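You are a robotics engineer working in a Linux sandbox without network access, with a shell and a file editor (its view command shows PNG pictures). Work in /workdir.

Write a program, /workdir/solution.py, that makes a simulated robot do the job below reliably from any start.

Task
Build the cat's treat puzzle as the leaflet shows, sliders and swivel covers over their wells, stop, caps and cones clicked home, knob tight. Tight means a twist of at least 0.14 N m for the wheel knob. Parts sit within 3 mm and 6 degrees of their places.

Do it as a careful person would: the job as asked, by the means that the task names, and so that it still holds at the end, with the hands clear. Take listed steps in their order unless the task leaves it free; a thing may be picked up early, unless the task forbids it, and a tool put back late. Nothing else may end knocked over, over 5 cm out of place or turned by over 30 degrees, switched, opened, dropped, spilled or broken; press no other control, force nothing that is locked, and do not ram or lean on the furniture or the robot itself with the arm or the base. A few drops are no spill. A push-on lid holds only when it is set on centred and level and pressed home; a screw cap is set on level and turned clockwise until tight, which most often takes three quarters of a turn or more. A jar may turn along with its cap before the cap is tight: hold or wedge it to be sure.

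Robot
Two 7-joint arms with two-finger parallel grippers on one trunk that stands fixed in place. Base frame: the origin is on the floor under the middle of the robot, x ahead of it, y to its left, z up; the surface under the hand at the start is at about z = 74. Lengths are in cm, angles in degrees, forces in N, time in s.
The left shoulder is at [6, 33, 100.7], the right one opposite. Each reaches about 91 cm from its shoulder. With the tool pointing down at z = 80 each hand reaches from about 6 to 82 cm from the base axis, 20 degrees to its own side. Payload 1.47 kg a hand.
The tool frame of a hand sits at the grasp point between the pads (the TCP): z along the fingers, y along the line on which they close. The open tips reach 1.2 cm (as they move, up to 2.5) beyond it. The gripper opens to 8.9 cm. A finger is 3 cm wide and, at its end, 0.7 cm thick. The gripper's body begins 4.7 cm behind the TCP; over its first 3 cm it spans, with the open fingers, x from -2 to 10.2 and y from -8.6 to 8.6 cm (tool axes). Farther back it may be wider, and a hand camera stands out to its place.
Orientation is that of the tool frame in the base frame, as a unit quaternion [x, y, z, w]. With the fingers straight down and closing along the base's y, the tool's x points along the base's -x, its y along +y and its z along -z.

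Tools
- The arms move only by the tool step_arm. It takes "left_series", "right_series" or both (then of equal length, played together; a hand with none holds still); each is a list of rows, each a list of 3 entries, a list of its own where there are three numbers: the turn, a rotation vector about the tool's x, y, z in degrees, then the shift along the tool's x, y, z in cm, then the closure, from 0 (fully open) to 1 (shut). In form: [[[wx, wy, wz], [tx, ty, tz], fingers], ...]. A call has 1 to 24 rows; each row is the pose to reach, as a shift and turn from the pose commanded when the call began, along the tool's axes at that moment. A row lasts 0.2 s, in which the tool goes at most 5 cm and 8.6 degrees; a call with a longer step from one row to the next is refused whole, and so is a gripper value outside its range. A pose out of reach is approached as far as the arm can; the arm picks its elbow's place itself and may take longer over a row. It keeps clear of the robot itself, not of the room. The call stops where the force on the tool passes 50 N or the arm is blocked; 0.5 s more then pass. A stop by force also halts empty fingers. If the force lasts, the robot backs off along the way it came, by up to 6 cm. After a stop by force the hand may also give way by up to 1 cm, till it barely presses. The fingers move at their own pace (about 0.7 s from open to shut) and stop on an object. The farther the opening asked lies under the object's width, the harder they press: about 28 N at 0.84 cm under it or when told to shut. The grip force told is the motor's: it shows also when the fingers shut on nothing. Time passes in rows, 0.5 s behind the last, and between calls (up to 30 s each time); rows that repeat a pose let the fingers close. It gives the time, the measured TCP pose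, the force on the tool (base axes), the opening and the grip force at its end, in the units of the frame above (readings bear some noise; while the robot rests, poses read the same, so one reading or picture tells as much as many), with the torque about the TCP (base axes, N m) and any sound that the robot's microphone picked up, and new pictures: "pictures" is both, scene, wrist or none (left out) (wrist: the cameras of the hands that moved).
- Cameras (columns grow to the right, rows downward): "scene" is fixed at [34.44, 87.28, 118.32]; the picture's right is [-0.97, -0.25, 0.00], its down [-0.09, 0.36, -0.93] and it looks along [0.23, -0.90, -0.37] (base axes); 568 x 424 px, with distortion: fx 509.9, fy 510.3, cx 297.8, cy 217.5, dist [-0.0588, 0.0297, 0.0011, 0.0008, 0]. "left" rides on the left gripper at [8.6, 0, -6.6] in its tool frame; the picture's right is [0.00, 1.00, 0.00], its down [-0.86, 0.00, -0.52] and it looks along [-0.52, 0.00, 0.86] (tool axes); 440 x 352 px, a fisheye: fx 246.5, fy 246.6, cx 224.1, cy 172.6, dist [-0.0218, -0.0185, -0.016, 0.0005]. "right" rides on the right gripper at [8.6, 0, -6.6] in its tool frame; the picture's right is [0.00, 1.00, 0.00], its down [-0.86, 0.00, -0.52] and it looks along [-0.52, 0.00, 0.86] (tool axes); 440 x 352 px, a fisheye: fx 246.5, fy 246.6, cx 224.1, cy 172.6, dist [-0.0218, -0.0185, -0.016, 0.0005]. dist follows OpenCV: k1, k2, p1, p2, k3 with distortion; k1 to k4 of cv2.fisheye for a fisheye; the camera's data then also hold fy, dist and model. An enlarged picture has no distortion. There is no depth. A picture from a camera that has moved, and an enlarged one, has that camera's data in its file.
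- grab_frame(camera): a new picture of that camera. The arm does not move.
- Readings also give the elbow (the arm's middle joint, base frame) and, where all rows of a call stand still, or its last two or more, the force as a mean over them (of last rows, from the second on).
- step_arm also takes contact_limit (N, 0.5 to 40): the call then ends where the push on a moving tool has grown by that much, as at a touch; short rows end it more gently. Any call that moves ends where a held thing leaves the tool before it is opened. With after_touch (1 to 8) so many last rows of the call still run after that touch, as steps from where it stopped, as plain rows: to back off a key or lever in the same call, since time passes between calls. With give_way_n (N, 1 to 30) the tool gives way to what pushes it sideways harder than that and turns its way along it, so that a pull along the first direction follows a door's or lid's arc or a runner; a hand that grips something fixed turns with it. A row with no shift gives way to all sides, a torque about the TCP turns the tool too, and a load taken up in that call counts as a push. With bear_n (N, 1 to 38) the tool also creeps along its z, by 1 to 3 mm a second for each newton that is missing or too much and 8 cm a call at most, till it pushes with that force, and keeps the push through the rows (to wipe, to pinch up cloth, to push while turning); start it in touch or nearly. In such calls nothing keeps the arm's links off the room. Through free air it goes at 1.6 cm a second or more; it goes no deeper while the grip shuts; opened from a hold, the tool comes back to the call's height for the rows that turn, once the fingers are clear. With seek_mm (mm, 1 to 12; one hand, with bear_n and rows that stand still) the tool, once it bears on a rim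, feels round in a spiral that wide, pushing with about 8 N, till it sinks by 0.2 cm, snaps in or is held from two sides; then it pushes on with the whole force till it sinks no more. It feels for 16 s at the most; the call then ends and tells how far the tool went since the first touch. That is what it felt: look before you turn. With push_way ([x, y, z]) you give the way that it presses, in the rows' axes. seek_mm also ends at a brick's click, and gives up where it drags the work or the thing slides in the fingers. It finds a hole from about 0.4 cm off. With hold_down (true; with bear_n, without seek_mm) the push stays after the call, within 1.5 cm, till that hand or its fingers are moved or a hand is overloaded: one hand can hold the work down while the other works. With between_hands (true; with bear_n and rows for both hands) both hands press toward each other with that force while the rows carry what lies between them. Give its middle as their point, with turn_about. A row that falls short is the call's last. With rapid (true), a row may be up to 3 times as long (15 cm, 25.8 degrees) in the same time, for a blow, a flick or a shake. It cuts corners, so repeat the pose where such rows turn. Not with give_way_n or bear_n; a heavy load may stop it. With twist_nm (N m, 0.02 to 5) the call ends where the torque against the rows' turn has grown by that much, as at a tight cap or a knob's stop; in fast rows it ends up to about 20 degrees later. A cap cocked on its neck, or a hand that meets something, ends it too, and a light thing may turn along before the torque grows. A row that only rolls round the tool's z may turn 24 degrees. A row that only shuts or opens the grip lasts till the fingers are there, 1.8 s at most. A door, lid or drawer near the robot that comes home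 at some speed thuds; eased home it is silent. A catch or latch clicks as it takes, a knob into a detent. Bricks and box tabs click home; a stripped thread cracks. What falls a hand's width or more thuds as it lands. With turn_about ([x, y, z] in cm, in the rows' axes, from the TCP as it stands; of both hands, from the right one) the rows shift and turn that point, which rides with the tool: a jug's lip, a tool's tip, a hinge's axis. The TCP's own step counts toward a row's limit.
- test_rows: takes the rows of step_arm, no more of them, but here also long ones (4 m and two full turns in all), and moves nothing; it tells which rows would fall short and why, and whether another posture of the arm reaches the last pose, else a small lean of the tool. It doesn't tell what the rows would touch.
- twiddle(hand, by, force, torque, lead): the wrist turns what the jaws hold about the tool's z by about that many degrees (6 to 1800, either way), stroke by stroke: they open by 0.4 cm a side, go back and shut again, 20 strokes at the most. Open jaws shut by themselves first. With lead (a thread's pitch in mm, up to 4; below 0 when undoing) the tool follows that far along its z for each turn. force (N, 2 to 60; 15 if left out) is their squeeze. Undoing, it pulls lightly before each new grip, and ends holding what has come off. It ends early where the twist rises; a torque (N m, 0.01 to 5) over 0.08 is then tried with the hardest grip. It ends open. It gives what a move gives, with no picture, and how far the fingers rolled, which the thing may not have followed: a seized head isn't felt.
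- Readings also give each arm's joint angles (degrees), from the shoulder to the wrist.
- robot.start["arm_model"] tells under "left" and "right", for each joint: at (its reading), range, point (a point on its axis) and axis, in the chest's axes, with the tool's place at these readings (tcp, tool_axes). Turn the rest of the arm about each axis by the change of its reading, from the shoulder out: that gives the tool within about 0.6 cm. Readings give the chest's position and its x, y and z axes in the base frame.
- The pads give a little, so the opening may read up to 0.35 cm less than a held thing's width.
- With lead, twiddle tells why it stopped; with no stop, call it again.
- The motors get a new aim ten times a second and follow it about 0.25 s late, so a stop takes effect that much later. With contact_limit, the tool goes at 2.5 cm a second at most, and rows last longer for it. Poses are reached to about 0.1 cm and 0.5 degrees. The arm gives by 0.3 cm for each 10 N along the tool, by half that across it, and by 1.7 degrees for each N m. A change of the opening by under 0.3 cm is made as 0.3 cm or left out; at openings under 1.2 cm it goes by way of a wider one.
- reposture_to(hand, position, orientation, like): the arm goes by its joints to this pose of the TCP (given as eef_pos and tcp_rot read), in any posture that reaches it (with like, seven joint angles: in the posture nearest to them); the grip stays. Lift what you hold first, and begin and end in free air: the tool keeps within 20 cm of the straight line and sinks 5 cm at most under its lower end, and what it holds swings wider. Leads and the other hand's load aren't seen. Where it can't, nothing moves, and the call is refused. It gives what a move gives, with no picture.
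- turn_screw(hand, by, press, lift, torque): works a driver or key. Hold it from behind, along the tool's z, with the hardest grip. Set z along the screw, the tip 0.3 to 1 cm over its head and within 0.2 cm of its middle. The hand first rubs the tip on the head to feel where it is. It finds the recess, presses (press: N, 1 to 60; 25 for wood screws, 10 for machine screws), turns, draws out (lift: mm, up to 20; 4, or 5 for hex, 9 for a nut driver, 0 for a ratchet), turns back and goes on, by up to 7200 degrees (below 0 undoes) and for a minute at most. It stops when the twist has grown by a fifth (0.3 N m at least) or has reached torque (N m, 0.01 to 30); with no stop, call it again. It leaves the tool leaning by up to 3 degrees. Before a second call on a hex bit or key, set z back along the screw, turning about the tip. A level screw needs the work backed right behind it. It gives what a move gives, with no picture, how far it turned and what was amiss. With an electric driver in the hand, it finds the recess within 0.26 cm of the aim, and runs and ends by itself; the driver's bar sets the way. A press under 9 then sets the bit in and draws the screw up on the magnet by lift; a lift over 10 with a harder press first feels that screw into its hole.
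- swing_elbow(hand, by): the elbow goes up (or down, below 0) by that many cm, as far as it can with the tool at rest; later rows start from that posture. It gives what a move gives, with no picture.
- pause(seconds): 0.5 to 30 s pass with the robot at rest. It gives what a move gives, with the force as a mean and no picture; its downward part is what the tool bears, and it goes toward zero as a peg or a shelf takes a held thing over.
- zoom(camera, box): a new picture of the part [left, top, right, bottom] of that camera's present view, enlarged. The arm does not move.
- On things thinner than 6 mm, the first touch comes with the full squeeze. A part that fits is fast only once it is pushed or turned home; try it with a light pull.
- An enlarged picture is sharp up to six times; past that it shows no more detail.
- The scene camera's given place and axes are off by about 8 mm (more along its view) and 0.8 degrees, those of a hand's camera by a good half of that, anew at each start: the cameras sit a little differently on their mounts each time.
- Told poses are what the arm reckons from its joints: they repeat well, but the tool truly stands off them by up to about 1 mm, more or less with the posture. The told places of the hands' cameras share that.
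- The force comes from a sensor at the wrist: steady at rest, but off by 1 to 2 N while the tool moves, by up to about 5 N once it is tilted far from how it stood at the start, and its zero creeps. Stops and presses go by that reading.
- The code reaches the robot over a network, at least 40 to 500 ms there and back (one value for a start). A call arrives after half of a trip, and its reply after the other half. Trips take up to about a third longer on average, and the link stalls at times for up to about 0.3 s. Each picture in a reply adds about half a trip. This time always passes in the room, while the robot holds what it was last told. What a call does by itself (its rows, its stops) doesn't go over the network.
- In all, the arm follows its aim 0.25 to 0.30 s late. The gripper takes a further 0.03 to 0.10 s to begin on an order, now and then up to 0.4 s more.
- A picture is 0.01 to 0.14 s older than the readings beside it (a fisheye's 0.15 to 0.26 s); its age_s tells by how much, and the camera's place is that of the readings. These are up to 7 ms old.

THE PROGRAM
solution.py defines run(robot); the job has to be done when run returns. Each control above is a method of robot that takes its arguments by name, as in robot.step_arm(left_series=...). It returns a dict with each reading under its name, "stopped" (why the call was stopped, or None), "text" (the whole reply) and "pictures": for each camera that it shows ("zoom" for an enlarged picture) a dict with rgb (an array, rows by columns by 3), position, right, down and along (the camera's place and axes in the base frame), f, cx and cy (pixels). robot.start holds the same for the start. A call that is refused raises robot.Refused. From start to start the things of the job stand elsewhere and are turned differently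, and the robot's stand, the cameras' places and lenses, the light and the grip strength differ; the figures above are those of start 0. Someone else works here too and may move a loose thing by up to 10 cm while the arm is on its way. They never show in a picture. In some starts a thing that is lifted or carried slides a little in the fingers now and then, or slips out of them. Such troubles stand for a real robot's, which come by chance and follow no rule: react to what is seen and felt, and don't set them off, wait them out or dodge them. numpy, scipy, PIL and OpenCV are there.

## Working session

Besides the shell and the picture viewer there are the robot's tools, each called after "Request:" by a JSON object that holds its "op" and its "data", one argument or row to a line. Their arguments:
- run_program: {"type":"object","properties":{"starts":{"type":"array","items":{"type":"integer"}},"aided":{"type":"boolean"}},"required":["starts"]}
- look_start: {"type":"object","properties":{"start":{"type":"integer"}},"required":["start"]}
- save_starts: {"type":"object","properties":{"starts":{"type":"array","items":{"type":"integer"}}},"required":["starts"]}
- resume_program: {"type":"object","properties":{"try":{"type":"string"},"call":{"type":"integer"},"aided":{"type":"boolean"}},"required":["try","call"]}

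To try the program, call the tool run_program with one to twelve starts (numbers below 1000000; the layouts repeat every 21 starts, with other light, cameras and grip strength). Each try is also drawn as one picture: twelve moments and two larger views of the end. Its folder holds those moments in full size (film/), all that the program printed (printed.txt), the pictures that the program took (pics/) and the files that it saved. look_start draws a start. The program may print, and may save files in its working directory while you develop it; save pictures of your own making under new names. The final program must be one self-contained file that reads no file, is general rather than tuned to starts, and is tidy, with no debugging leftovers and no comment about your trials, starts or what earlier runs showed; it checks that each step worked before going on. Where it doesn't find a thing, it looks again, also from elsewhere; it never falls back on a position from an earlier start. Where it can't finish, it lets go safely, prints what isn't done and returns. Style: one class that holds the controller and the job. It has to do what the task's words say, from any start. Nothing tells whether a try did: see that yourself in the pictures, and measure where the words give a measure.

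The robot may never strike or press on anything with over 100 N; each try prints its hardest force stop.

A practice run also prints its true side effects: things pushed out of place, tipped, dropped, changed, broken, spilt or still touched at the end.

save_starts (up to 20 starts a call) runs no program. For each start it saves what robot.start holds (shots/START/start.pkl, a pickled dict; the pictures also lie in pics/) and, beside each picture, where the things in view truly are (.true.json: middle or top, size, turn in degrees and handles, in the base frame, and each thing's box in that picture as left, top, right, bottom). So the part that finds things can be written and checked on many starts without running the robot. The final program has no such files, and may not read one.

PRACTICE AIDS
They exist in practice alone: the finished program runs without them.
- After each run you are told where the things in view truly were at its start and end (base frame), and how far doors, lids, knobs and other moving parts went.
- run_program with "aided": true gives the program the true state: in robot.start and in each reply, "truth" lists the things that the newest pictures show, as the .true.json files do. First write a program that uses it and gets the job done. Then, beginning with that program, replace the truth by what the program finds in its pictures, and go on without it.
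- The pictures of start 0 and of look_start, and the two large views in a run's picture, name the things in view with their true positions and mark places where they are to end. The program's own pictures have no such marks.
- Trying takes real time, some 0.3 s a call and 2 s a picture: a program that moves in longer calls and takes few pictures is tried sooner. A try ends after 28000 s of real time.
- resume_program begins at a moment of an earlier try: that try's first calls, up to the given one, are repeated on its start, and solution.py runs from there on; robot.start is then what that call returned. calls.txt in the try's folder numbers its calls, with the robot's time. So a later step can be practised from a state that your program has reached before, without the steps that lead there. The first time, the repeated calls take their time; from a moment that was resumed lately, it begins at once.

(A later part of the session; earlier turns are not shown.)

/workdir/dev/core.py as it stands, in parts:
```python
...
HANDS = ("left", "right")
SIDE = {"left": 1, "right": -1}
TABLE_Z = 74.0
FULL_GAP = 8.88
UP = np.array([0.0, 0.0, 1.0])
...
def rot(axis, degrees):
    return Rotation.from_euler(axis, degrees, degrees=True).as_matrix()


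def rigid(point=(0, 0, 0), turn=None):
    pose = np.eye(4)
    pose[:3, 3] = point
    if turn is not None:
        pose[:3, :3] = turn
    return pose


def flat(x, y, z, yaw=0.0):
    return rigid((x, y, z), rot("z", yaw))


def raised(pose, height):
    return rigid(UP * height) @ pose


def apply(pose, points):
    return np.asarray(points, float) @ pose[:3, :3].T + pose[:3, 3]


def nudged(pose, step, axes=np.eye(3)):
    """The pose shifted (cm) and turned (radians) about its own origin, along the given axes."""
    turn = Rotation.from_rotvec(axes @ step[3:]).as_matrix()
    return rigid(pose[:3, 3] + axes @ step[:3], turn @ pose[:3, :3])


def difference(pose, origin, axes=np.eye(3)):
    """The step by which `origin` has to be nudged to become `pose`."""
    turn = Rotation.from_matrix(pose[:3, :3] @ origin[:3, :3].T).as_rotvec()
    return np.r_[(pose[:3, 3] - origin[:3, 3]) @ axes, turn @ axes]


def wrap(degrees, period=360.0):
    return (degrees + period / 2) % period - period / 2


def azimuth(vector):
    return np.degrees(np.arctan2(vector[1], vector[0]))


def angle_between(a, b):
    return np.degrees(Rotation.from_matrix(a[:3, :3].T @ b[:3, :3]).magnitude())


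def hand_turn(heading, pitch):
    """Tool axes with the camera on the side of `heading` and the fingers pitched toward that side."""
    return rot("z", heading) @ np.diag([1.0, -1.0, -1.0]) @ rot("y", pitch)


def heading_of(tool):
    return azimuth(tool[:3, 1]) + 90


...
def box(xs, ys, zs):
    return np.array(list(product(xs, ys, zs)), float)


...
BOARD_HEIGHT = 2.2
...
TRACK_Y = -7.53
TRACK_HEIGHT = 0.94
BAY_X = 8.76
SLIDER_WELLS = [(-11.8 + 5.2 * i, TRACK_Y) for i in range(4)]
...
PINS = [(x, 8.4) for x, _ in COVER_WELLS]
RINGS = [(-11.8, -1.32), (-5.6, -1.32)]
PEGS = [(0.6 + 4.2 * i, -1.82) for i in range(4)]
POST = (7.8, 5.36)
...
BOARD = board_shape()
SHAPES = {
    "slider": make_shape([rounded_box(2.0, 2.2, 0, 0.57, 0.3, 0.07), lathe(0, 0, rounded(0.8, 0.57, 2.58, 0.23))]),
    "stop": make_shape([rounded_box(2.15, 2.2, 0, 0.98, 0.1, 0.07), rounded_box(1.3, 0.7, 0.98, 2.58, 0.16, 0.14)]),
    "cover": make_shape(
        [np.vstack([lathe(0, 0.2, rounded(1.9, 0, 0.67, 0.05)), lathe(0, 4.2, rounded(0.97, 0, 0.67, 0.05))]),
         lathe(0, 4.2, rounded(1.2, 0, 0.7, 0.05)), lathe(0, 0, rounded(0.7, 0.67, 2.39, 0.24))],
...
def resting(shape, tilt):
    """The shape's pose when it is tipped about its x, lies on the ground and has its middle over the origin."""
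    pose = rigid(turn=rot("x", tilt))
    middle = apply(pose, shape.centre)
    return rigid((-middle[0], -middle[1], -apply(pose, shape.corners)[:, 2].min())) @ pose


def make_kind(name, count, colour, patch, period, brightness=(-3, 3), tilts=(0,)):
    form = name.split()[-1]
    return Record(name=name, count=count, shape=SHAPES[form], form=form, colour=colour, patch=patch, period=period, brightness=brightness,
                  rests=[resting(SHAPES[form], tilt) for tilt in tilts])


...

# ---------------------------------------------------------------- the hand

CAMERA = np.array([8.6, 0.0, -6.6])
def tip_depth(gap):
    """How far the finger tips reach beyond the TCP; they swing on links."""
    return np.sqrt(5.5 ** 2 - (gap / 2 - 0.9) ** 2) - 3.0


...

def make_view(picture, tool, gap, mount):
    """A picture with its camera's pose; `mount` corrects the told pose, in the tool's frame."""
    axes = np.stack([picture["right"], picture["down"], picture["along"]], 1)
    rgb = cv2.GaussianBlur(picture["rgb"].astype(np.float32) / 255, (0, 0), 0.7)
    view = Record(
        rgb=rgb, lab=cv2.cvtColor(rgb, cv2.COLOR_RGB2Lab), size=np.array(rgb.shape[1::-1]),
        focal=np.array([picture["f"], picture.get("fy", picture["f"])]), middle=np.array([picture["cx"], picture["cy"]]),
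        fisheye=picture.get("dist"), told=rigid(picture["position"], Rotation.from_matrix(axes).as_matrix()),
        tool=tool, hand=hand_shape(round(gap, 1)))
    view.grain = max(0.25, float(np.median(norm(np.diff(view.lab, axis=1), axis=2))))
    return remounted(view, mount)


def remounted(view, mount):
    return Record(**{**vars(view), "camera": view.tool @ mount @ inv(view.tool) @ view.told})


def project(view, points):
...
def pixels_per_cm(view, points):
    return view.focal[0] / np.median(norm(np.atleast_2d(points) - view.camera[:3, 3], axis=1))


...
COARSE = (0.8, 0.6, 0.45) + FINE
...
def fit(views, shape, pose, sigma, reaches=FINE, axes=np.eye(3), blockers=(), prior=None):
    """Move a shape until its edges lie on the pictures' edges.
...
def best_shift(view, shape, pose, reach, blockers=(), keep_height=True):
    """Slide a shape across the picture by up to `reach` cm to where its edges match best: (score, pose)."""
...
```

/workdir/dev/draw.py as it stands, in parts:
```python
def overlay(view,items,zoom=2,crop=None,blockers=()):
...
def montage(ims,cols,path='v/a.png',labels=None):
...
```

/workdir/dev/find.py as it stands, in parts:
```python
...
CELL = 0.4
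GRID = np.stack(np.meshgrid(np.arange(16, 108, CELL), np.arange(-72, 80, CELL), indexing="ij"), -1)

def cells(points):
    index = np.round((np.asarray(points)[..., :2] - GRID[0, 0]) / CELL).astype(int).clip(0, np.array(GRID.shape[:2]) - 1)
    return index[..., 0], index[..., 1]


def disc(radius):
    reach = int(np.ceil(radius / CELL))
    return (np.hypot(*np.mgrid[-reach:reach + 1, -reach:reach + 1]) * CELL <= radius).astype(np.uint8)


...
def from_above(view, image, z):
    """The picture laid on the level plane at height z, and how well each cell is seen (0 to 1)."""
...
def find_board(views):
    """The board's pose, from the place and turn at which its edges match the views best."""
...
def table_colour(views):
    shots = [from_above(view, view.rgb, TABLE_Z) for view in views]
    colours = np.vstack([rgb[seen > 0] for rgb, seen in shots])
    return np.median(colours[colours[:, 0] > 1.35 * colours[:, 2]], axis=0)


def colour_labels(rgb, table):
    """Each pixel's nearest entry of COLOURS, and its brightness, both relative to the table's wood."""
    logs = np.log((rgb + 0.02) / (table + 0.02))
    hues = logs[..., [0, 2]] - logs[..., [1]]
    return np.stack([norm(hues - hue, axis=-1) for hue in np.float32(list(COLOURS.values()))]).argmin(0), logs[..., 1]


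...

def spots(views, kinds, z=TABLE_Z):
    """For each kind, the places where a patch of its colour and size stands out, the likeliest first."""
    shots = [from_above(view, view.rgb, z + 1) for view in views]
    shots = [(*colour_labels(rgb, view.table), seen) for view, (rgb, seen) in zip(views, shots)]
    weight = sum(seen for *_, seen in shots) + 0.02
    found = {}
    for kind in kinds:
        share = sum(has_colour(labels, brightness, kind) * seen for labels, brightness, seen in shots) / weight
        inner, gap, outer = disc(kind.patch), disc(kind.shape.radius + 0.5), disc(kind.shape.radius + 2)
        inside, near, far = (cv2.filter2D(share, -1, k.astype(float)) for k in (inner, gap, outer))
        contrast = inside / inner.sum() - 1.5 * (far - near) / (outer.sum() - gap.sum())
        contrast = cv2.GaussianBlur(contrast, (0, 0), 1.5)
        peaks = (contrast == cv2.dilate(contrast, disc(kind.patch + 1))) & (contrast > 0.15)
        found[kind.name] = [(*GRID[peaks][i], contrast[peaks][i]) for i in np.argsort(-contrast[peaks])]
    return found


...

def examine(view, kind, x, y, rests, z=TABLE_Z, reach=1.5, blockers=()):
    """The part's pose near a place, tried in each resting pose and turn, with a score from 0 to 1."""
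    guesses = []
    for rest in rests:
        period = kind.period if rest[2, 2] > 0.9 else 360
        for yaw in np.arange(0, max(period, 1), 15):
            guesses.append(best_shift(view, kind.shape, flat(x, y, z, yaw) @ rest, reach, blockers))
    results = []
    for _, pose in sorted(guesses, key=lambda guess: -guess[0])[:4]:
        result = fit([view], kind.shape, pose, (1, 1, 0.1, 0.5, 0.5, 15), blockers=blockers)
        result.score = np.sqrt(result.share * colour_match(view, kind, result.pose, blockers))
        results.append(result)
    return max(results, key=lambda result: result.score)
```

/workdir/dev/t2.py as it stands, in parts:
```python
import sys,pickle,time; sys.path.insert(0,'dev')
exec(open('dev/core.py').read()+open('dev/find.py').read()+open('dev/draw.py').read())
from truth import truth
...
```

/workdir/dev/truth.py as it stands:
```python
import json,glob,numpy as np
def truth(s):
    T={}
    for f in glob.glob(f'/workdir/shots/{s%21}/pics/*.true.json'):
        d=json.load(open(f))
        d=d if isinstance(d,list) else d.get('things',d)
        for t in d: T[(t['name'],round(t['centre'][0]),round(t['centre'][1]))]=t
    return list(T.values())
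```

```bash
cd /workdir && python3 - <<'E'
c=open('dev/core.py').read()
a=c.index('def make_kind'); b=c.index('# ---------------------------------------------------------------- the hand')
c=c[:a]+'''def make_kind(name, count, colour, patch, period, widths, floor, brightness=(-3, 3), tilts=(0,)):
    """A kind of part.

    `patch` is the radius of its colour seen from above and `period` the turn that maps it onto itself (0: round).
    It is `widths` wide between the fingers (one: at any heading; two: across its y and its x), down to the height `floor`.
    """
    form = name.split()[-1]
    return Record(name=name, form=form, shape=SHAPES[form], count=count, colour=colour, brightness=brightness, patch=patch,
                  period=period, widths=widths, floor=floor, rests=[resting(SHAPES[form], tilt) for tilt in tilts])


SLIDER_COLOURS = ("red", "yellow", "green", "blue")
KINDS = {kind.name: kind for kind in [
    *(make_kind(colour + " slider", 1, colour, 2.0, 180, (1.6,), 1.15) for colour in SLIDER_COLOURS),
    make_kind("stop", 1, "grey", 2.1, 180, (1.4, 2.6), 1.25, brightness=(-1.3, 0.3)),
    make_kind("cover", 3, "orange", 1.8, 360, (1.4,), 0.95, brightness=(-1, 3)),
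    make_kind("cap", 3, "grey", 1.0, 0, (2.0,), 0.3, brightness=(-3, -0.45)),
    make_kind("hat", 2, "purple", 2.0, 0, (4.2,), 1.2),
    make_kind("cone", 4, "teal", 1.3, 0, (2.2,), 0.4, tilts=(90, 0)),
    make_kind("wheel", 1, "grey", 3.8, 0, (2.6,), 1.45, brightness=(-1, 3)),
    make_kind("knob", 1, "red", 1.4, 0, (3.0,), 0.3)]}


def make_step(name, place, seat, entry, clicks=False):
    """A part goes to `place` on the board, where its foot ends at the height `seat`; it first meets the board at `entry`."""
    return Record(kind=KINDS[name], pose=flat(*place, seat), entry=entry, clicks=clicks)


STEPS = [
    *(make_step(colour + " slider", well, 0, TRACK_HEIGHT) for colour, well in zip(SLIDER_COLOURS, SLIDER_WELLS)),
    make_step("stop", (BAY_X, TRACK_Y), 0, TRACK_HEIGHT, clicks=True),
    *(make_step("cover", (x, y - 4.2), 0, 2.0) for x, y in PINS),
    *(make_step("cap", pin, 0.75, 2.0, clicks=True) for pin in PINS),
    *(make_step("hat", ring, 0, 0.64) for ring in RINGS),
    *(make_step("cone", peg, 0, 1.0, clicks=True) for peg in PEGS),
    make_step("wheel", POST, 0, 3.76),
    make_step("knob", POST, 2.7, 3.76)]


'''+c[b:]
c=c.replace('''def make_view(picture, tool, gap, mount):
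    """A picture with its camera's pose; `mount` corrects the told pose, in the tool's frame."""''','''def make_view(picture, tool, gap, mount):
    """A picture with its camera's pose; `mount` corrects the told pose, in the tool's frame."""''')
open('dev/core.py','w').write(c)
s=open('dev/find.py').read()
s=s.replace('''def cells(points):
    index = np.round((np.asarray(points)[..., :2] - GRID[0, 0]) / CELL).astype(int).clip(0, np.array(GRID.shape[:2]) - 1)
    return index[..., 0], index[..., 1]


def disc(radius):
    reach = int(np.ceil(radius / CELL))
    return (np.hypot(*np.mgrid[-reach:reach + 1, -reach:reach + 1]) * CELL <= radius).astype(np.uint8)
''','''def look_up(chart, points):
    """A chart's values under the points; a chart covers GRID, in cells of any size."""
    size = np.array(chart.shape[:2])
    index = (((np.asarray(points)[..., :2] - GRID[0, 0]) / CELL + 0.5) * size / GRID.shape[:2]).astype(int).clip(0, size - 1)
    return chart[index[..., 0], index[..., 1]]


def disc(radius, cell=CELL):
    reach = int(np.ceil(radius / cell))
    return (np.hypot(*np.mgrid[-reach:reach + 1, -reach:reach + 1]) * cell <= radius).astype(np.uint8)
''')
s=s.replace('''def spots(views, kinds, z=TABLE_Z):''','''def bare_table(views, z):
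    """The cells that some view shows as wood, without specks."""
    bare = np.zeros(GRID.shape[:2], np.uint8)
    for view in views:
        rgb, seen = from_above(view, view.rgb, z)
        labels, brightness = colour_labels(rgb, view.table)
        bare |= cv2.morphologyEx(((labels == 0) & (brightness > -0.9) & (seen > 0)).astype(np.uint8), cv2.MORPH_OPEN, disc(0.6))
    _, patches, sizes, _ = cv2.connectedComponentsWithStats(bare)
    return patches == 1 + sizes[1:, cv2.CC_STAT_AREA].argmax()


def spots(views, kinds, z):''')
s=s.replace("def examine(view, kind, x, y, rests, z=TABLE_Z, reach=1.5, blockers=()):","def examine(view, kind, x, y, z, rests, reach=1.5, blockers=()):")
s+='''

def solve_mount(sightings, board, board_z):
    """The camera's true place on the tool, from (tool, fit) pairs of the board seen with the told place."""
    arm_play = np.diag(np.r_[[0.04] * 3, np.radians([0.1] * 3)] ** 2)
    weights = [np.linalg.cholesky(inv(4 * inv(seen.firmness + np.eye(6)) + arm_play)).T for _, seen in sightings]

    def unpack(x):
        return nudged(rigid(CAMERA), x[:6]) @ rigid(-CAMERA), nudged(board, np.r_[x[6:9], 0, 0, x[9]])

    def errors(x):
        mount, pose = unpack(x)
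        views = [w @ difference(tool @ mount @ inv(tool) @ seen.pose, pose) for w, (tool, seen) in zip(weights, sightings)]
        return np.concatenate([*views, x[:3] / 0.6, x[3:6] / 0.015, [(pose[2, 3] - board_z) / 0.03]])

    result = least_squares(errors, np.zeros(10), loss="soft_l1")
    return *unpack(result.x), np.sqrt(np.mean(result.fun ** 2))
'''
open('dev/find.py','w').write(s)
E
cat > dev/plan.py <<'E'


# ---------------------------------------------------------------- room and reach

FINE_CELL = CELL / 2
WRIST_BACK, WRIST_OFFSET, ARM_LENGTH = 24.7, 7.6, 64.3
APPROACH_GAP, RELEASE_GAP = 1.4, 0.8


def paint(chart, shape, pose):
    """Raise a fine chart of heights to the tops of a shape's solids."""
    for solid in shape.solids:
        points = apply(pose, solid)
        corners = ((points[:, :2] - GRID[0, 0] + CELL / 2) / FINE_CELL - 0.5)[:, ::-1]
        mask = cv2.fillConvexPoly(np.zeros(chart.shape, np.uint8), cv2.convexHull(np.int32(corners * 16)), 1, shift=4)
        chart[mask > 0] = chart[mask > 0].clip(points[:, 2].max(), None)
    return chart


def make_room(heights):
    """Charts of heights with margins for the fingers, for the hand's body and for the wrist."""
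    coarse = cv2.dilate(heights, np.ones((2, 2), np.uint8))[1::2, 1::2]
    return Record(heights=heights, near=cv2.dilate(heights, disc(0.25, FINE_CELL)),
                  far=cv2.dilate(coarse, disc(1.3)), wide=cv2.dilate(coarse, disc(6)))


def surface(xs, ys, zs, step):
    """Points on the faces of a box."""
    axes = [np.linspace(low, high, 1 + int(np.ceil(abs(high - low) / step))) for low, high in (xs, ys, zs)]
    points = box(*axes)
    return points[((points == points.min(0)) | (points == points.max(0))).any(1)]


@lru_cache(maxsize=None)
def hand_points(gap):
    """Points on the fingers and points on the rest of the hand."""
    tip, half = tip_depth(gap), gap / 2
    fingers = np.vstack([surface((-1.5, 1.5), (half, half + 0.73), (tip - 2.4, tip), 0.6),
                         surface((-0.9, 0.9), (half + 1.0, half + 1.38), (tip - 2.4, tip - 1.17), 0.6),
                         surface((-1.6, 1.6), (half, half + 2.0), (tip - 4.4, tip - 3.0), 0.8)])
    links = surface((-1.9, 1.9), (half + 0.5, half + 4.2), (-6.5, tip - 5.4), 1.7)
    body = [surface((-3.8, 3.8), (-5.5, 5.5), (-16, -5.2), 2.2), surface((6.5, 10.2), (-3, 3), (-11, -4.7), 2),
            surface((-6.3, -3.8), (-3, 3), (-13.5, -9.5), 2), links, links * [1, -1, 1]]
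    return np.vstack([fingers, fingers * [1, -1, 1]]), np.vstack(body)


def wrist_of(tools, shoulder):
    """Where the arm's wrist joint lies: it is set off from the tool's axis toward the arm."""
    axis = tools[..., :3, 2]
    behind = tools[..., :3, 3] - WRIST_BACK * axis
    inward = (shoulder - behind) * [1, 1, 0]
    inward = inward - axis * (inward * axis).sum(-1, keepdims=True)
    return behind + WRIST_OFFSET * inward / (norm(inward, axis=-1, keepdims=True) + 1e-9)


def clearance(room, tool, gap, shoulder):
    """How far the hand could sink before it comes too near to anything."""
    fingers, body = (apply(tool, points) for points in hand_points(round(gap, 1)))
    wrist = wrist_of(tool, shoulder)
    return min((fingers[:, 2] - look_up(room.near, fingers)).min() - 0.08, (body[:, 2] - look_up(room.far, body)).min() - 0.7,
               wrist[2] - look_up(room.wide, wrist) - 7)


def strain(tools, shoulder):
    """How awkward tool poses are for the arm; infinite where it does not get there."""
    stretch = norm(wrist_of(tools, shoulder) - shoulder, axis=-1)
    out = tools[..., :3, 3] - shoulder
    bearing = np.arctan2(out[..., 1], out[..., 0])
    twist = np.abs(wrap(np.degrees(np.arctan2(tools[..., 1, 1], tools[..., 0, 1]) - bearing) + 90))
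    lean = np.degrees(np.arccos(-tools[..., 2, 2].clip(-1, 1)))
    outward = tools[..., 0, 2] * np.cos(bearing) + tools[..., 1, 2] * np.sin(bearing)
    cost = (twist / 100) ** 2 + lean / 15 + (stretch - 59).clip(0) ** 2 / 8 + (30 - stretch).clip(0) / 5
    cost += 4 * (np.sin(np.radians(lean)) - outward)
    return np.where((stretch < ARM_LENGTH) & (stretch > 20) & (twist < 140), cost, np.inf)


def tip_pose(point, heading, pitch, gap, inset=0.375):
    """The tool's pose with the lowest edge of its finger tips at the point's height, and the tips over the point."""
    turn = hand_turn(heading, pitch)
    along = (inset - 1.5) * np.clip(pitch / 45, -1, 1)
    rise = (1.5 - abs(along)) * abs(np.sin(np.radians(pitch)))
    return rigid(point + UP * rise - turn @ [along, 0, tip_depth(gap)], turn)


def is_upright(pose):
    return pose[2, 2] > 0.85


def holds(kind, pose, end):
    """Ways to hold a part that is to rest as in `end` afterwards: (tool's pose in the part's frame, width)."""
    foot = apply(pose, kind.shape.corners)[:, 2].min()
    if is_upright(pose):
        point, yaw = apply(pose, [0, 0, kind.floor]), azimuth(pose[:3, 0])
        ways = [(yaw + turn, kind.widths[turn // 90 % len(kind.widths)]) for turn in range(0, 360, 15 if len(kind.widths) == 1 else 90)]
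    else:
        point, yaw = np.r_[apply(pose, kind.shape.centre)[:2], foot + 0.2], azimuth(pose[:3, 2])
        ways = [(yaw + turn, 2 * kind.shape.corners[:, 0].max()) for turn in (0, 180)]
    if pose[2, :3] @ end[2, :3] > 0.85:
        if not is_upright(pose):
            ways += [(yaw + turn, kind.shape.corners[:, 2].max()) for turn in (90, 270)]
        return [(inv(pose) @ tip_pose(point, heading, pitch, width), width) for heading, width in ways for pitch in range(0, 51, 10)]
    result, up = [], end[2, :3]
    for (heading, width), pitch in product(ways, (-35, -30, 55, 60)):
        hold = inv(pose) @ tip_pose(point, heading, pitch, width)
        lowest = (apply(hold, box((-1.5, 1.5), (0,), (tip_depth(width),))) @ up).min()
        if hold[:3, 2] @ up < -0.4:
            result.append((rigid(up * ((kind.shape.corners @ up).min() + 0.15 - lowest)) @ hold, width))
    return result
E
cat > dev/job.py <<'E'


class PuzzleBuilder:
    def __init__(self, robot):
        self.robot = robot
        self.state = dict(robot.start)
        self.closure = {hand: 0.0 for hand in HANDS}
        self.shoulder = {hand: np.array(self.state["chest position"]) + robot.start["arm_model"][hand]["point"][1] for hand in HANDS}
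        self.mount = {hand: np.eye(4) for hand in HANDS}
        self.lens = {hand: make_view(robot.start["pictures"][hand], self.tool(hand), FULL_GAP, np.eye(4)) for hand in HANDS}
        self.wood = {hand: table_colour([self.lens[hand]]) for hand in HANDS}
        self.table_z = TABLE_Z
        self.board = None
        self.bare = None
        self.strangers = None
        self.loose = []
        self.fitted = []
        self.held = None

    # ------------------------------------------------------------ moving

    def call(self, name, **arguments):
        reply = getattr(self.robot, name)(**arguments)
        self.state.update(reply)
        return reply

    def tool(self, hand):
        return rigid(self.state[hand + "_eef_pos"], Rotation.from_quat(self.state[hand + "_tcp_rot"]).as_matrix())

    def gap(self, hand):
        return float(np.clip(self.state[hand + "_finger_gap"], 0, FULL_GAP))

    def bearing(self, hand, point):
        return azimuth(np.asarray(point)[:2] - self.shoulder[hand][:2])

    def between(self, hand, start, end, step=4.6, turn=8.0):
        """Evenly spaced poses up to `end`, turning the way round that keeps the wrist off its limit."""
        bearings = [self.bearing(hand, pose[:3, 3]) for pose in (start, end)]
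        headings = [bearing + wrap(heading_of(pose) - bearing) for bearing, pose in zip(bearings, (start, end))]
        first, last = (Rotation.from_matrix(rot("z", -heading) @ pose[:3, :3]) for heading, pose in zip(headings, (start, end)))
        lean, swing, shift = (first.inv() * last).as_rotvec(), headings[1] - headings[0], end[:3, 3] - start[:3, 3]
        count = max(1, int(np.ceil(max(norm(shift) / step, np.hypot(swing, np.degrees(norm(lean))) / turn))))
        return [rigid(start[:3, 3] + shift * t, rot("z", headings[0] + swing * t) @ (first * Rotation.from_rotvec(lean * t)).as_matrix())
                for t in np.arange(1, count + 1) / count]

    def play(self, hand, poses, **options):
        """Go through the poses, one a row, until they end or something stops the arm."""
        origin = self.tool(hand)
        for first in range(0, len(poses), 24):
            steps = [inv(origin) @ pose for pose in poses[first:first + 24]]
            rows = [[Rotation.from_matrix(s[:3, :3]).as_rotvec(degrees=True).tolist(), s[:3, 3].tolist(), self.closure[hand]] for s in steps]
            reply = self.call("step_arm", **{hand + "_series": rows}, **options)
            if reply["stopped"]:
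                break
            origin = origin @ steps[-1]
        return reply

    def move(self, hand, *targets, step=4.6, settle=1, **options):
        poses = [pose for start, end in zip((self.tool(hand), *targets), targets) for pose in self.between(hand, start, end, step)]
        return self.play(hand, poses + poses[-1:] * settle, **options)

    def set_gap(self, hand, gap, rows=3):
        self.closure[hand] = float(np.clip(1 - gap / FULL_GAP, 0, 1))
        if rows:
            self.play(hand, [self.tool(hand)] * rows)

    def lift_needed(self, hand, room, waypoints, gap):
        """How much higher a way has to run to keep the hand, and what it holds, clear of everything."""
        lift = 0.0
        for start, end in zip(waypoints, waypoints[1:]):
            for pose in self.between(hand, start, end, step=1.5):
                lift = max(lift, -clearance(room, pose, gap, self.shoulder[hand]))
                if self.held:
                    points = apply(pose @ self.held.pose, self.held.kind.shape.points[::3])
                    lift = max(lift, (look_up(room.near, points) - points[:, 2]).max())
        return lift

    def travel(self, hand, target):
        """Go to a pose over everything that lies in the way, with the other arm parked."""
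        self.park(HANDS[hand == "left"])
        room = self.room()
        room.near = room.far + 0.9
        start, gap = self.tool(hand), max(self.gap(hand), FULL_GAP * (1 - self.closure[hand]))
        ways = [[start, target]]
        lifts = [self.lift_needed(hand, room, ways[0], gap)]
        if lifts[0] > 8:
            inner = [rigid(self.shoulder[hand] * [1, 1, 0] * 0.2 - pose[:3, 3] * [0.2, 0.2, 0]) @ pose for pose in (start, target)]
            ways.append([start, *inner, target])
            lifts.append(self.lift_needed(hand, room, ways[1], gap) + 2)
        way, lift = ways[np.argmin(lifts)], min(lifts)
        reply = self.move(hand, *([raised(pose, lift) for pose in way] if lift > 0 else way[1:-1]), target)
        if reply["stopped"]:
            raise RuntimeError(f"the {hand} arm was stopped on its way: {reply['stopped']}")
        if norm(self.tool(hand)[:3, 3] - target[:3, 3]) > 0.5 or angle_between(self.tool(hand), target) > 2:
            raise RuntimeError(f"the {hand} arm does not get there")

    def park(self, hand):
        """Bring an empty hand high up to its own side, with the elbow up."""
        tool, spot = self.tool(hand), rigid((36, 40 * SIDE[hand], self.table_z + 34), hand_turn(0, 0))
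        if norm(tool[:3, 3] - spot[:3, 3]) < 1:
            return
        if self.strangers is not None:
            inward = (self.shoulder[hand] - tool[:3, 3]) * [1, 1, 0]
            pull = inward * max(0, 1 - 60 / norm(inward))
            clear = raised(tool, max(0, self.table_z + 13 - tool[2, 3]))
            self.move(hand, clear, rigid(pull + UP * max(0, self.table_z + 24 - clear[2, 3])) @ clear, spot, settle=0)
        self.call("reposture_to", hand=hand, position=spot[:3, 3].tolist(),
                  orientation=Rotation.from_matrix(spot[:3, :3]).as_quat().tolist(), like=[0, -10, 0, 125, 0, 60, 0])

    # ------------------------------------------------------------ looking

    def view(self, hand, picture):
        view = make_view(picture, self.tool(hand), self.gap(hand), self.mount[hand])
        view.table = self.wood[hand]
        return view

    def wide_view(self, hand):
        return self.view(hand, self.call("grab_frame", camera=hand)["pictures"][hand])

    def close_view(self, hand, point, radius):
        """An enlarged picture of the ball of that radius round the point."""
        lens, tool = self.lens[hand], self.tool(hand)
        lens = remounted(Record(**{**vars(lens), "tool": tool, "told": tool @ inv(lens.tool) @ lens.told}), self.mount[hand])
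        half = np.clip(radius * pixels_per_cm(lens, point), 37, 170)
        middle = project(lens, point).clip(half, lens.size - 1 - half)
        corners = [int(c) for c in np.r_[middle - half, middle + half]]
        return self.view(hand, self.call("zoom", camera=hand, box=corners)["pictures"]["zoom"])

    def camera_pose(self, hand, point, twist, pitch):
        """The tool's pose that puts the camera at the point, or as near to it as the arm reaches."""
        point = np.array(point, float)
        inward = (self.shoulder[hand] - point) * [1, 1, 0]
        turn = hand_turn(self.bearing(hand, point) + twist, pitch)
        poses = [rigid(point + inward * share - turn @ CAMERA, turn) for share in np.arange(0, 0.5, 0.02)]
        return next((pose for pose in poses if norm(wrist_of(pose, self.shoulder[hand]) - self.shoulder[hand]) < 61), poses[-1])

    def overview(self):
        """Views of the whole table from both hands."""
        views = {}
        for hand in HANDS:
            self.park(HANDS[hand == "left"])
            self.set_gap(hand, 0, rows=0)
            views[hand] = []
            stations = [(47, 34, 8), (60, 46, 25), (78, 31, 31), (70, 3, 25) if hand == "left" else (48, 4, 8)]
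            for x, y, pitch in stations:
                tool = self.tool(hand)
                target = self.camera_pose(hand, (x, y * SIDE[hand], self.table_z + 39), 0, pitch)
                self.move(hand, raised(tool, max(0, self.table_z + 24 - tool[2, 3])), target, settle=2)
                views[hand].append(self.wide_view(hand))
            self.wood[hand] = table_colour(views[hand])
            for view in views[hand]:
                view.table = self.wood[hand]
        return views

    def touch_table(self, hand):
        """Feel the table's height with the shut finger tips, at a bare place."""
        free = cv2.erode(self.bare.astype(np.uint8), disc(5)) > 0
        x, y = GRID[free][norm(GRID[free] - (48, 26 * SIDE[hand]), axis=1).argmin()]
        over = tip_pose((x, y, self.table_z + 2), self.bearing(hand, (x, y)), 0, 0)
        self.move(hand, raised(over, 14), over)
        if self.move(hand, raised(over, -4), step=0.25, settle=0, contact_limit=3)["stopped"]:
            height = self.tool(hand)[2, 3] - tip_depth(0)
        else:
            height = self.table_z
        self.move(hand, raised(over, 16))
        return height

    def calibrate(self, hand, views):
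        """Find how the hand's camera sits on its mount, from views of the board at several angles."""
        board_z = self.touch_table(hand) + BOARD_HEIGHT
        for _ in range(3):
            for twist, pitch in ((-75, 25), (0, 45), (75, 25), (0, 10)):
                self.move(hand, self.camera_pose(hand, self.board[:3, 3] + UP * 26, twist, pitch), settle=2)
                views = views + [self.wide_view(hand)]
            sightings = []
            for view in views:
                _, pose = best_shift(view, BOARD, self.board, 2.0)
                pose = fit([view], BOARD, pose, (2, 2, 2, 0.3, 0.3, 3), COARSE[:5]).pose
                sightings.append((view.tool, fit([view], BOARD, pose, (2, 2, 2, 3, 3, 3))))
            good = [(tool, seen) for tool, seen in sightings if seen.share > 0.45 and seen.seen > 250]
            if len(good) >= 3:
                mount, board, error = solve_mount(good, self.board, board_z)
                if error < 2:
                    self.mount[hand], self.board = mount, board
                    return board_z - BOARD_HEIGHT
            self.board, views = find_board(views[-2:]), []
        raise RuntimeError(f"the {hand} camera does not show the board well enough")
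E
cat > dev/build.sh <<'E'
#!/bin/sh
# build.sh run-file
cd /workdir; cat dev/core.py dev/find.py dev/plan.py dev/job.py "$@" > solution.py
python3 -c "import ast;ast.parse(open('/workdir/solution.py').read())"
E
chmod +x dev/build.sh
cat > dev/run_survey.py <<'E'

import pickle
def run(robot):
    b=PuzzleBuilder(robot)
    pics=[]
    ov=b.view
    def view(hand,picture):
        pics.append((hand,picture,b.tool(hand),b.gap(hand))); return ov(hand,picture)
    b.view=view
    try:
        for h in HANDS: b.park(h)
        V=b.overview(); A=V['left']+V['right']
        b.board=find_board(A); b.bare=bare_table(A,74.)
        z={}
        for h in HANDS[::-1]:
            b.park(HANDS[h=='left'])
            z[h]=b.calibrate(h,V[h])
            m=difference(b.mount[h]@rigid(CAMERA),rigid(CAMERA))
            print(h,round(z[h],3),m[:3].round(2),np.degrees(m[3:]).round(2),b.board[:3,3].round(2),round(azimuth(b.board[:3,0]),2),b.state['time_s'])
    finally:
        pickle.dump(dict(pics=pics,mount=b.mount,board=b.board),open('survey.pkl','wb'))
E
dev/build.sh dev/run_survey.py
```

```text
(no output)
```

Request:
{"op": "run_program", "data": {
  "starts": [27,28,36]
}}

```text
start 27: the program crashed; ended at 116 s after 58 calls; force stops 0; side effects: none; picture: runs/007_start27/film.png
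truly, at the start (base frame, cm): puzzle board middle [66.0, 4.5, 77.0], turned -90.0 degrees; red slider middle [69.2, 34.2, 75.3], turned 124.0 degrees; yellow slider middle [75.0, 25.6, 75.3], turned 24.0 degrees; green slider middle [46.2, 16.1, 75.3], turned -66.0 degrees; blue slider middle [46.2, 39.8, 75.3], turned -105.0 degrees; swivel cover middle [36.9, 27.5, 75.2], turned 103.0 degrees; swivel cover middle [92.0, 30.8, 75.2], turned -119.0 degrees; swivel cover middle [37.9, 13.6, 75.2], turned -24.0 degrees; treat hat middle [45.4, 4.2, 75.4], turned -4.0 degrees; treat hat middle [50.2, -24.5, 75.4], turned 147.0 degrees; treat wheel middle [58.9, -24.9, 75.3], turned 179.0 degrees; track stop middle [36.0, -9.7, 75.3], turned 77.0 degrees; pin cap middle [64.5, 47.1, 74.8], turned -126.0 degrees; pin cap middle [67.5, 28.5, 74.8], turned 75.0 degrees; pin cap middle [73.2, 50.6, 74.8], turned 24.0 degrees; paw cone middle [70.9, -15.6, 75.1], turned 62.0 degrees
truly, at the end (base frame, cm): puzzle board middle [66.0, 4.5, 77.0], turned -90.0 degrees; red slider middle [69.2, 34.2, 75.3], turned 124.0 degrees; yellow slider middle [75.0, 25.6, 75.3], turned 24.0 degrees; green slider middle [46.2, 16.1, 75.3], turned -66.0 degrees; blue slider middle [46.2, 39.8, 75.3], turned -105.0 degrees; swivel cover middle [36.9, 27.5, 75.2], turned 103.0 degrees; swivel cover middle [92.0, 30.8, 75.2], turned -119.0 degrees; swivel cover middle [37.9, 13.6, 75.2], turned -24.0 degrees; treat hat middle [45.4, 4.2, 75.4], turned -4.0 degrees; treat hat middle [50.2, -24.5, 75.4], turned 147.0 degrees; treat wheel middle [58.9, -24.9, 75.3], turned 179.0 degrees; track stop middle [36.0, -9.7, 75.3], turned 77.0 degrees; pin cap middle [64.5, 47.1, 74.8], turned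 -126.0 degrees; pin cap middle [67.5, 28.5, 74.8], turned 75.0 degrees; pin cap middle [73.2, 50.6, 74.8], turned 24.0 degrees; paw cone middle [70.9, -15.6, 75.1], turned 62.0 degrees
right 74.004 [ 0.32 -0.12 -0.23] [ 0.07  0.1  -0.24] [65.82  4.68 76.21] -90.0 57.5
Traceback (most recent call last):
  File "solution.py", line 901, in run
    z[h]=b.calibrate(h,V[h])
         ~~~~~~~~~~~^^^^^^^^
  File "solution.py", line 884, in calibrate
    raise RuntimeError(f"the {hand} camera does not show the board well enough")
RuntimeError: the left camera does not show the board well enough

start 28: the program ran to its end; ended at 83 s after 42 calls; force stops 0; side effects: none; picture: runs/007_start28/film.png
truly, at the start (base frame, cm): puzzle board middle [72.5, -5.9, 77.0], turned -91.0 degrees; red slider middle [51.8, 4.3, 75.3], turned -131.0 degrees; yellow slider middle [55.0, 12.9, 75.3], turned -160.0 degrees; green slider middle [88.1, 25.8, 75.3], turned 83.0 degrees; blue slider middle [58.0, 22.3, 75.3], turned 157.0 degrees; swivel cover middle [72.5, 33.8, 75.2], turned -46.0 degrees; swivel cover middle [50.8, 36.3, 75.2], turned -155.0 degrees; swivel cover middle [68.4, 16.9, 75.2], turned -100.0 degrees; treat hat middle [59.6, -28.3, 75.4], turned -146.0 degrees; treat hat middle [56.2, -19.8, 75.4], turned -1.0 degrees; treat wheel middle [84.6, -35.9, 75.3], turned -172.0 degrees; track stop middle [75.2, -30.6, 75.3], turned -122.0 degrees; pin cap middle [78.8, 17.4, 74.8], turned -148.0 degrees; pin cap middle [77.7, 22.6, 74.8], turned 6.0 degrees; pin cap middle [46.0, 18.9, 74.8], turned -5.0 degrees; paw cone middle [50.8, -14.3, 75.1], turned 10.0 degrees
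truly, at the end (base frame, cm): puzzle board middle [72.5, -5.9, 77.0], turned -91.0 degrees; red slider middle [51.8, 4.3, 75.3], turned -131.0 degrees; yellow slider middle [55.0, 12.9, 75.3], turned -160.0 degrees; green slider middle [88.1, 25.8, 75.3], turned 83.0 degrees; blue slider middle [58.0, 22.3, 75.3], turned 157.0 degrees; swivel cover middle [72.5, 33.8, 75.2], turned -46.0 degrees; swivel cover middle [50.8, 36.3, 75.2], turned -155.0 degrees; swivel cover middle [68.4, 16.9, 75.2], turned -100.0 degrees; treat hat middle [59.6, -28.3, 75.4], turned -146.0 degrees; treat hat middle [56.2, -19.8, 75.4], turned -1.0 degrees; treat wheel middle [84.6, -35.9, 75.3], turned -172.0 degrees; track stop middle [75.2, -30.6, 75.3], turned -122.0 degrees; pin cap middle [78.8, 17.4, 74.8], turned -148.0 degrees; pin cap middle [77.7, 22.6, 74.8], turned 6.0 degrees; pin cap middle [46.0, 18.9, 74.8], turned -5.0 degrees; paw cone middle [50.8, -14.3, 75.1], turned 10.0 degrees
right 74.024 [ 0.86  0.19 -0.46] [-0.14  0.23 -0.12] [72.5  -5.79 76.22] -90.64 56.0
left 74.024 [-0.04  0.49  0.04] [ 0.1   0.48 -0.3 ] [72.59 -5.76 76.22] -90.62 82.2

start 36: the program ran to its end; ended at 73 s after 42 calls; force stops 0; side effects: none; picture: runs/007_start36/film.png
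truly, at the start (base frame, cm): puzzle board middle [65.6, 14.5, 77.0], turned -83.0 degrees; red slider middle [57.6, 43.5, 75.3], turned 91.0 degrees; yellow slider middle [48.9, 28.9, 75.3], turned -77.0 degrees; green slider middle [67.2, 39.7, 75.3], turned -146.0 degrees; blue slider middle [35.3, 42.4, 75.3], turned 7.0 degrees; swivel cover middle [41.7, 26.6, 75.2], turned 159.0 degrees; swivel cover middle [68.1, 56.5, 75.2], turned 119.0 degrees; swivel cover middle [81.3, 46.9, 75.2], turned -156.0 degrees; treat hat middle [44.2, -27.8, 75.4], turned -133.0 degrees; treat hat middle [46.3, 18.7, 75.4], turned 173.0 degrees; treat wheel middle [68.1, -19.0, 75.3], turned -104.0 degrees; track stop middle [47.3, -9.0, 75.3], turned 12.0 degrees; pin cap middle [46.9, 35.5, 74.8], turned 141.0 degrees; pin cap middle [50.1, 47.3, 74.8], turned 151.0 degrees; pin cap middle [75.2, 37.4, 74.8], turned 136.0 degrees; paw cone middle [61.3, -31.5, 75.1], turned -179.0 degrees
truly, at the end (base frame, cm): puzzle board middle [65.6, 14.5, 77.0], turned -83.0 degrees; red slider middle [57.6, 43.5, 75.3], turned 91.0 degrees; yellow slider middle [48.9, 28.9, 75.3], turned -77.0 degrees; green slider middle [67.2, 39.7, 75.3], turned -146.0 degrees; blue slider middle [35.3, 42.4, 75.3], turned 7.0 degrees; swivel cover middle [41.7, 26.6, 75.2], turned 159.0 degrees; swivel cover middle [68.1, 56.5, 75.2], turned 119.0 degrees; swivel cover middle [81.3, 46.9, 75.2], turned -156.0 degrees; treat hat middle [44.2, -27.8, 75.4], turned -133.0 degrees; treat hat middle [46.3, 18.7, 75.4], turned 173.0 degrees; treat wheel middle [68.1, -19.0, 75.3], turned -104.0 degrees; track stop middle [47.3, -9.0, 75.3], turned 12.0 degrees; pin cap middle [46.9, 35.5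, 74.8], turned 141.0 degrees; pin cap middle [50.1, 47.3, 74.8], turned 151.0 degrees; pin cap middle [75.2, 37.4, 74.8], turned 136.0 degrees; paw cone middle [61.3, -31.5, 75.1], turned -179.0 degrees
right 73.994 [-0.07 -0.24 -0.26] [0.46 0.22 0.68] [65.65 14.28 76.19] -83.73 49.7
left 74.074 [-0.21 -0.04  0.22] [-0.07  0.1  -0.16] [65.54 14.3  76.27] -83.62 73.1
```

```bash
cd /workdir
cat > dev/lib.py <<'E'
import sys,pickle,time,glob; sys.path.insert(0,'/workdir/dev')
exec(''.join(open(f'/workdir/dev/{n}.py').read() for n in ('core','find','plan','job','draw')))
from truth import truth
np.set_printoptions(precision=2,suppress=True,linewidth=170)
E
cat > dev/t3.py <<'E'
exec(open('dev/lib.py').read())
D=pickle.load(open('runs/007_start27/survey.pkl','rb'))
board=flat(65.82,4.68,76.21,-90)
ims=[]
for k,(h,p,t,g) in enumerate(D['pics'][:16]):
    view=make_view(p,t,g,np.eye(4))
    _, pose = best_shift(view, BOARD, board, 2.0)
    pose = fit([view], BOARD, pose, (2, 2, 2, 0.3, 0.3, 3), COARSE[:5]).pose
    r=fit([view], BOARD, pose, (2, 2, 2, 3, 3, 3))
    d=difference(r.pose,board)
    print(k,h,'grain %.2f share %.2f seen %.0f'%(view.grain,r.share,r.seen),d[:3],np.degrees(d[3:]))
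    if k>=12: ims.append(overlay(view,[(BOARD,r.pose,(0,0,255))],1.7))
montage(ims,2)
E
python3 dev/t3.py
```

```text
0 left grain 0.41 share 0.59 seen 846 [-0.04 -0.43  1.05] [ 1.11  1.63 -0.25]
1 left grain 0.41 share 0.67 seen 1498 [ 0.07 -0.34  1.25] [ 0.78  0.2  -0.31]
2 left grain 0.46 share 0.57 seen 1814 [-0.08 -0.96  0.45] [-1.07  0.26  0.02]
3 left grain 0.50 share 0.54 seen 1392 [0.31 0.01 0.71] [ 0.66  0.26 -0.3 ]
4 right grain 0.54 share 0.63 seen 495 [-0.44 -0.31  0.03] [ 0.51 -1.73 -0.99]
5 right grain 0.58 share 0.74 seen 999 [ 0.02 -0.06 -0.26] [ 0.27  0.4  -0.04]
6 right grain 0.57 share 0.76 seen 1919 [-0.07  0.07 -0.36] [ 0.05  0.52 -0.12]
7 right grain 0.59 share 0.57 seen 514 [-0.63 -0.37 -0.09] [-0.76  0.21 -0.43]
8 right grain 0.64 share 0.67 seen 1513 [-0.23  0.04 -0.34] [ 0.07  0.06 -0.25]
9 right grain 0.68 share 0.74 seen 1082 [-0.05 -0.16 -0.43] [ 0.03  0.09 -0.3 ]
10 right grain 0.68 share 0.68 seen 1692 [ 0.19 -0.2  -0.33] [ 0.04  0.06 -0.22]
11 right grain 0.63 share 0.72 seen 1641 [-0.19 -0.3  -0.28] [-0.08  0.05 -0.22]
12 left grain 0.61 share 0.43 seen 1568 [-0.13 -0.04  0.82] [ 0.06 -2.35 -0.39]
13 left grain 0.48 share 0.47 seen 848 [ 0.15 -0.85  0.26] [-0.57  0.11 -0.49]
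14 left grain 0.51 share 0.41 seen 1537 [0.89 0.06 0.78] [ 0.65  0.65 -0.03]
15 left grain 0.46 share 0.36 seen 1695 [ 0.1  -0.11  0.17] [ 1.73  0.06 -0.25]
```

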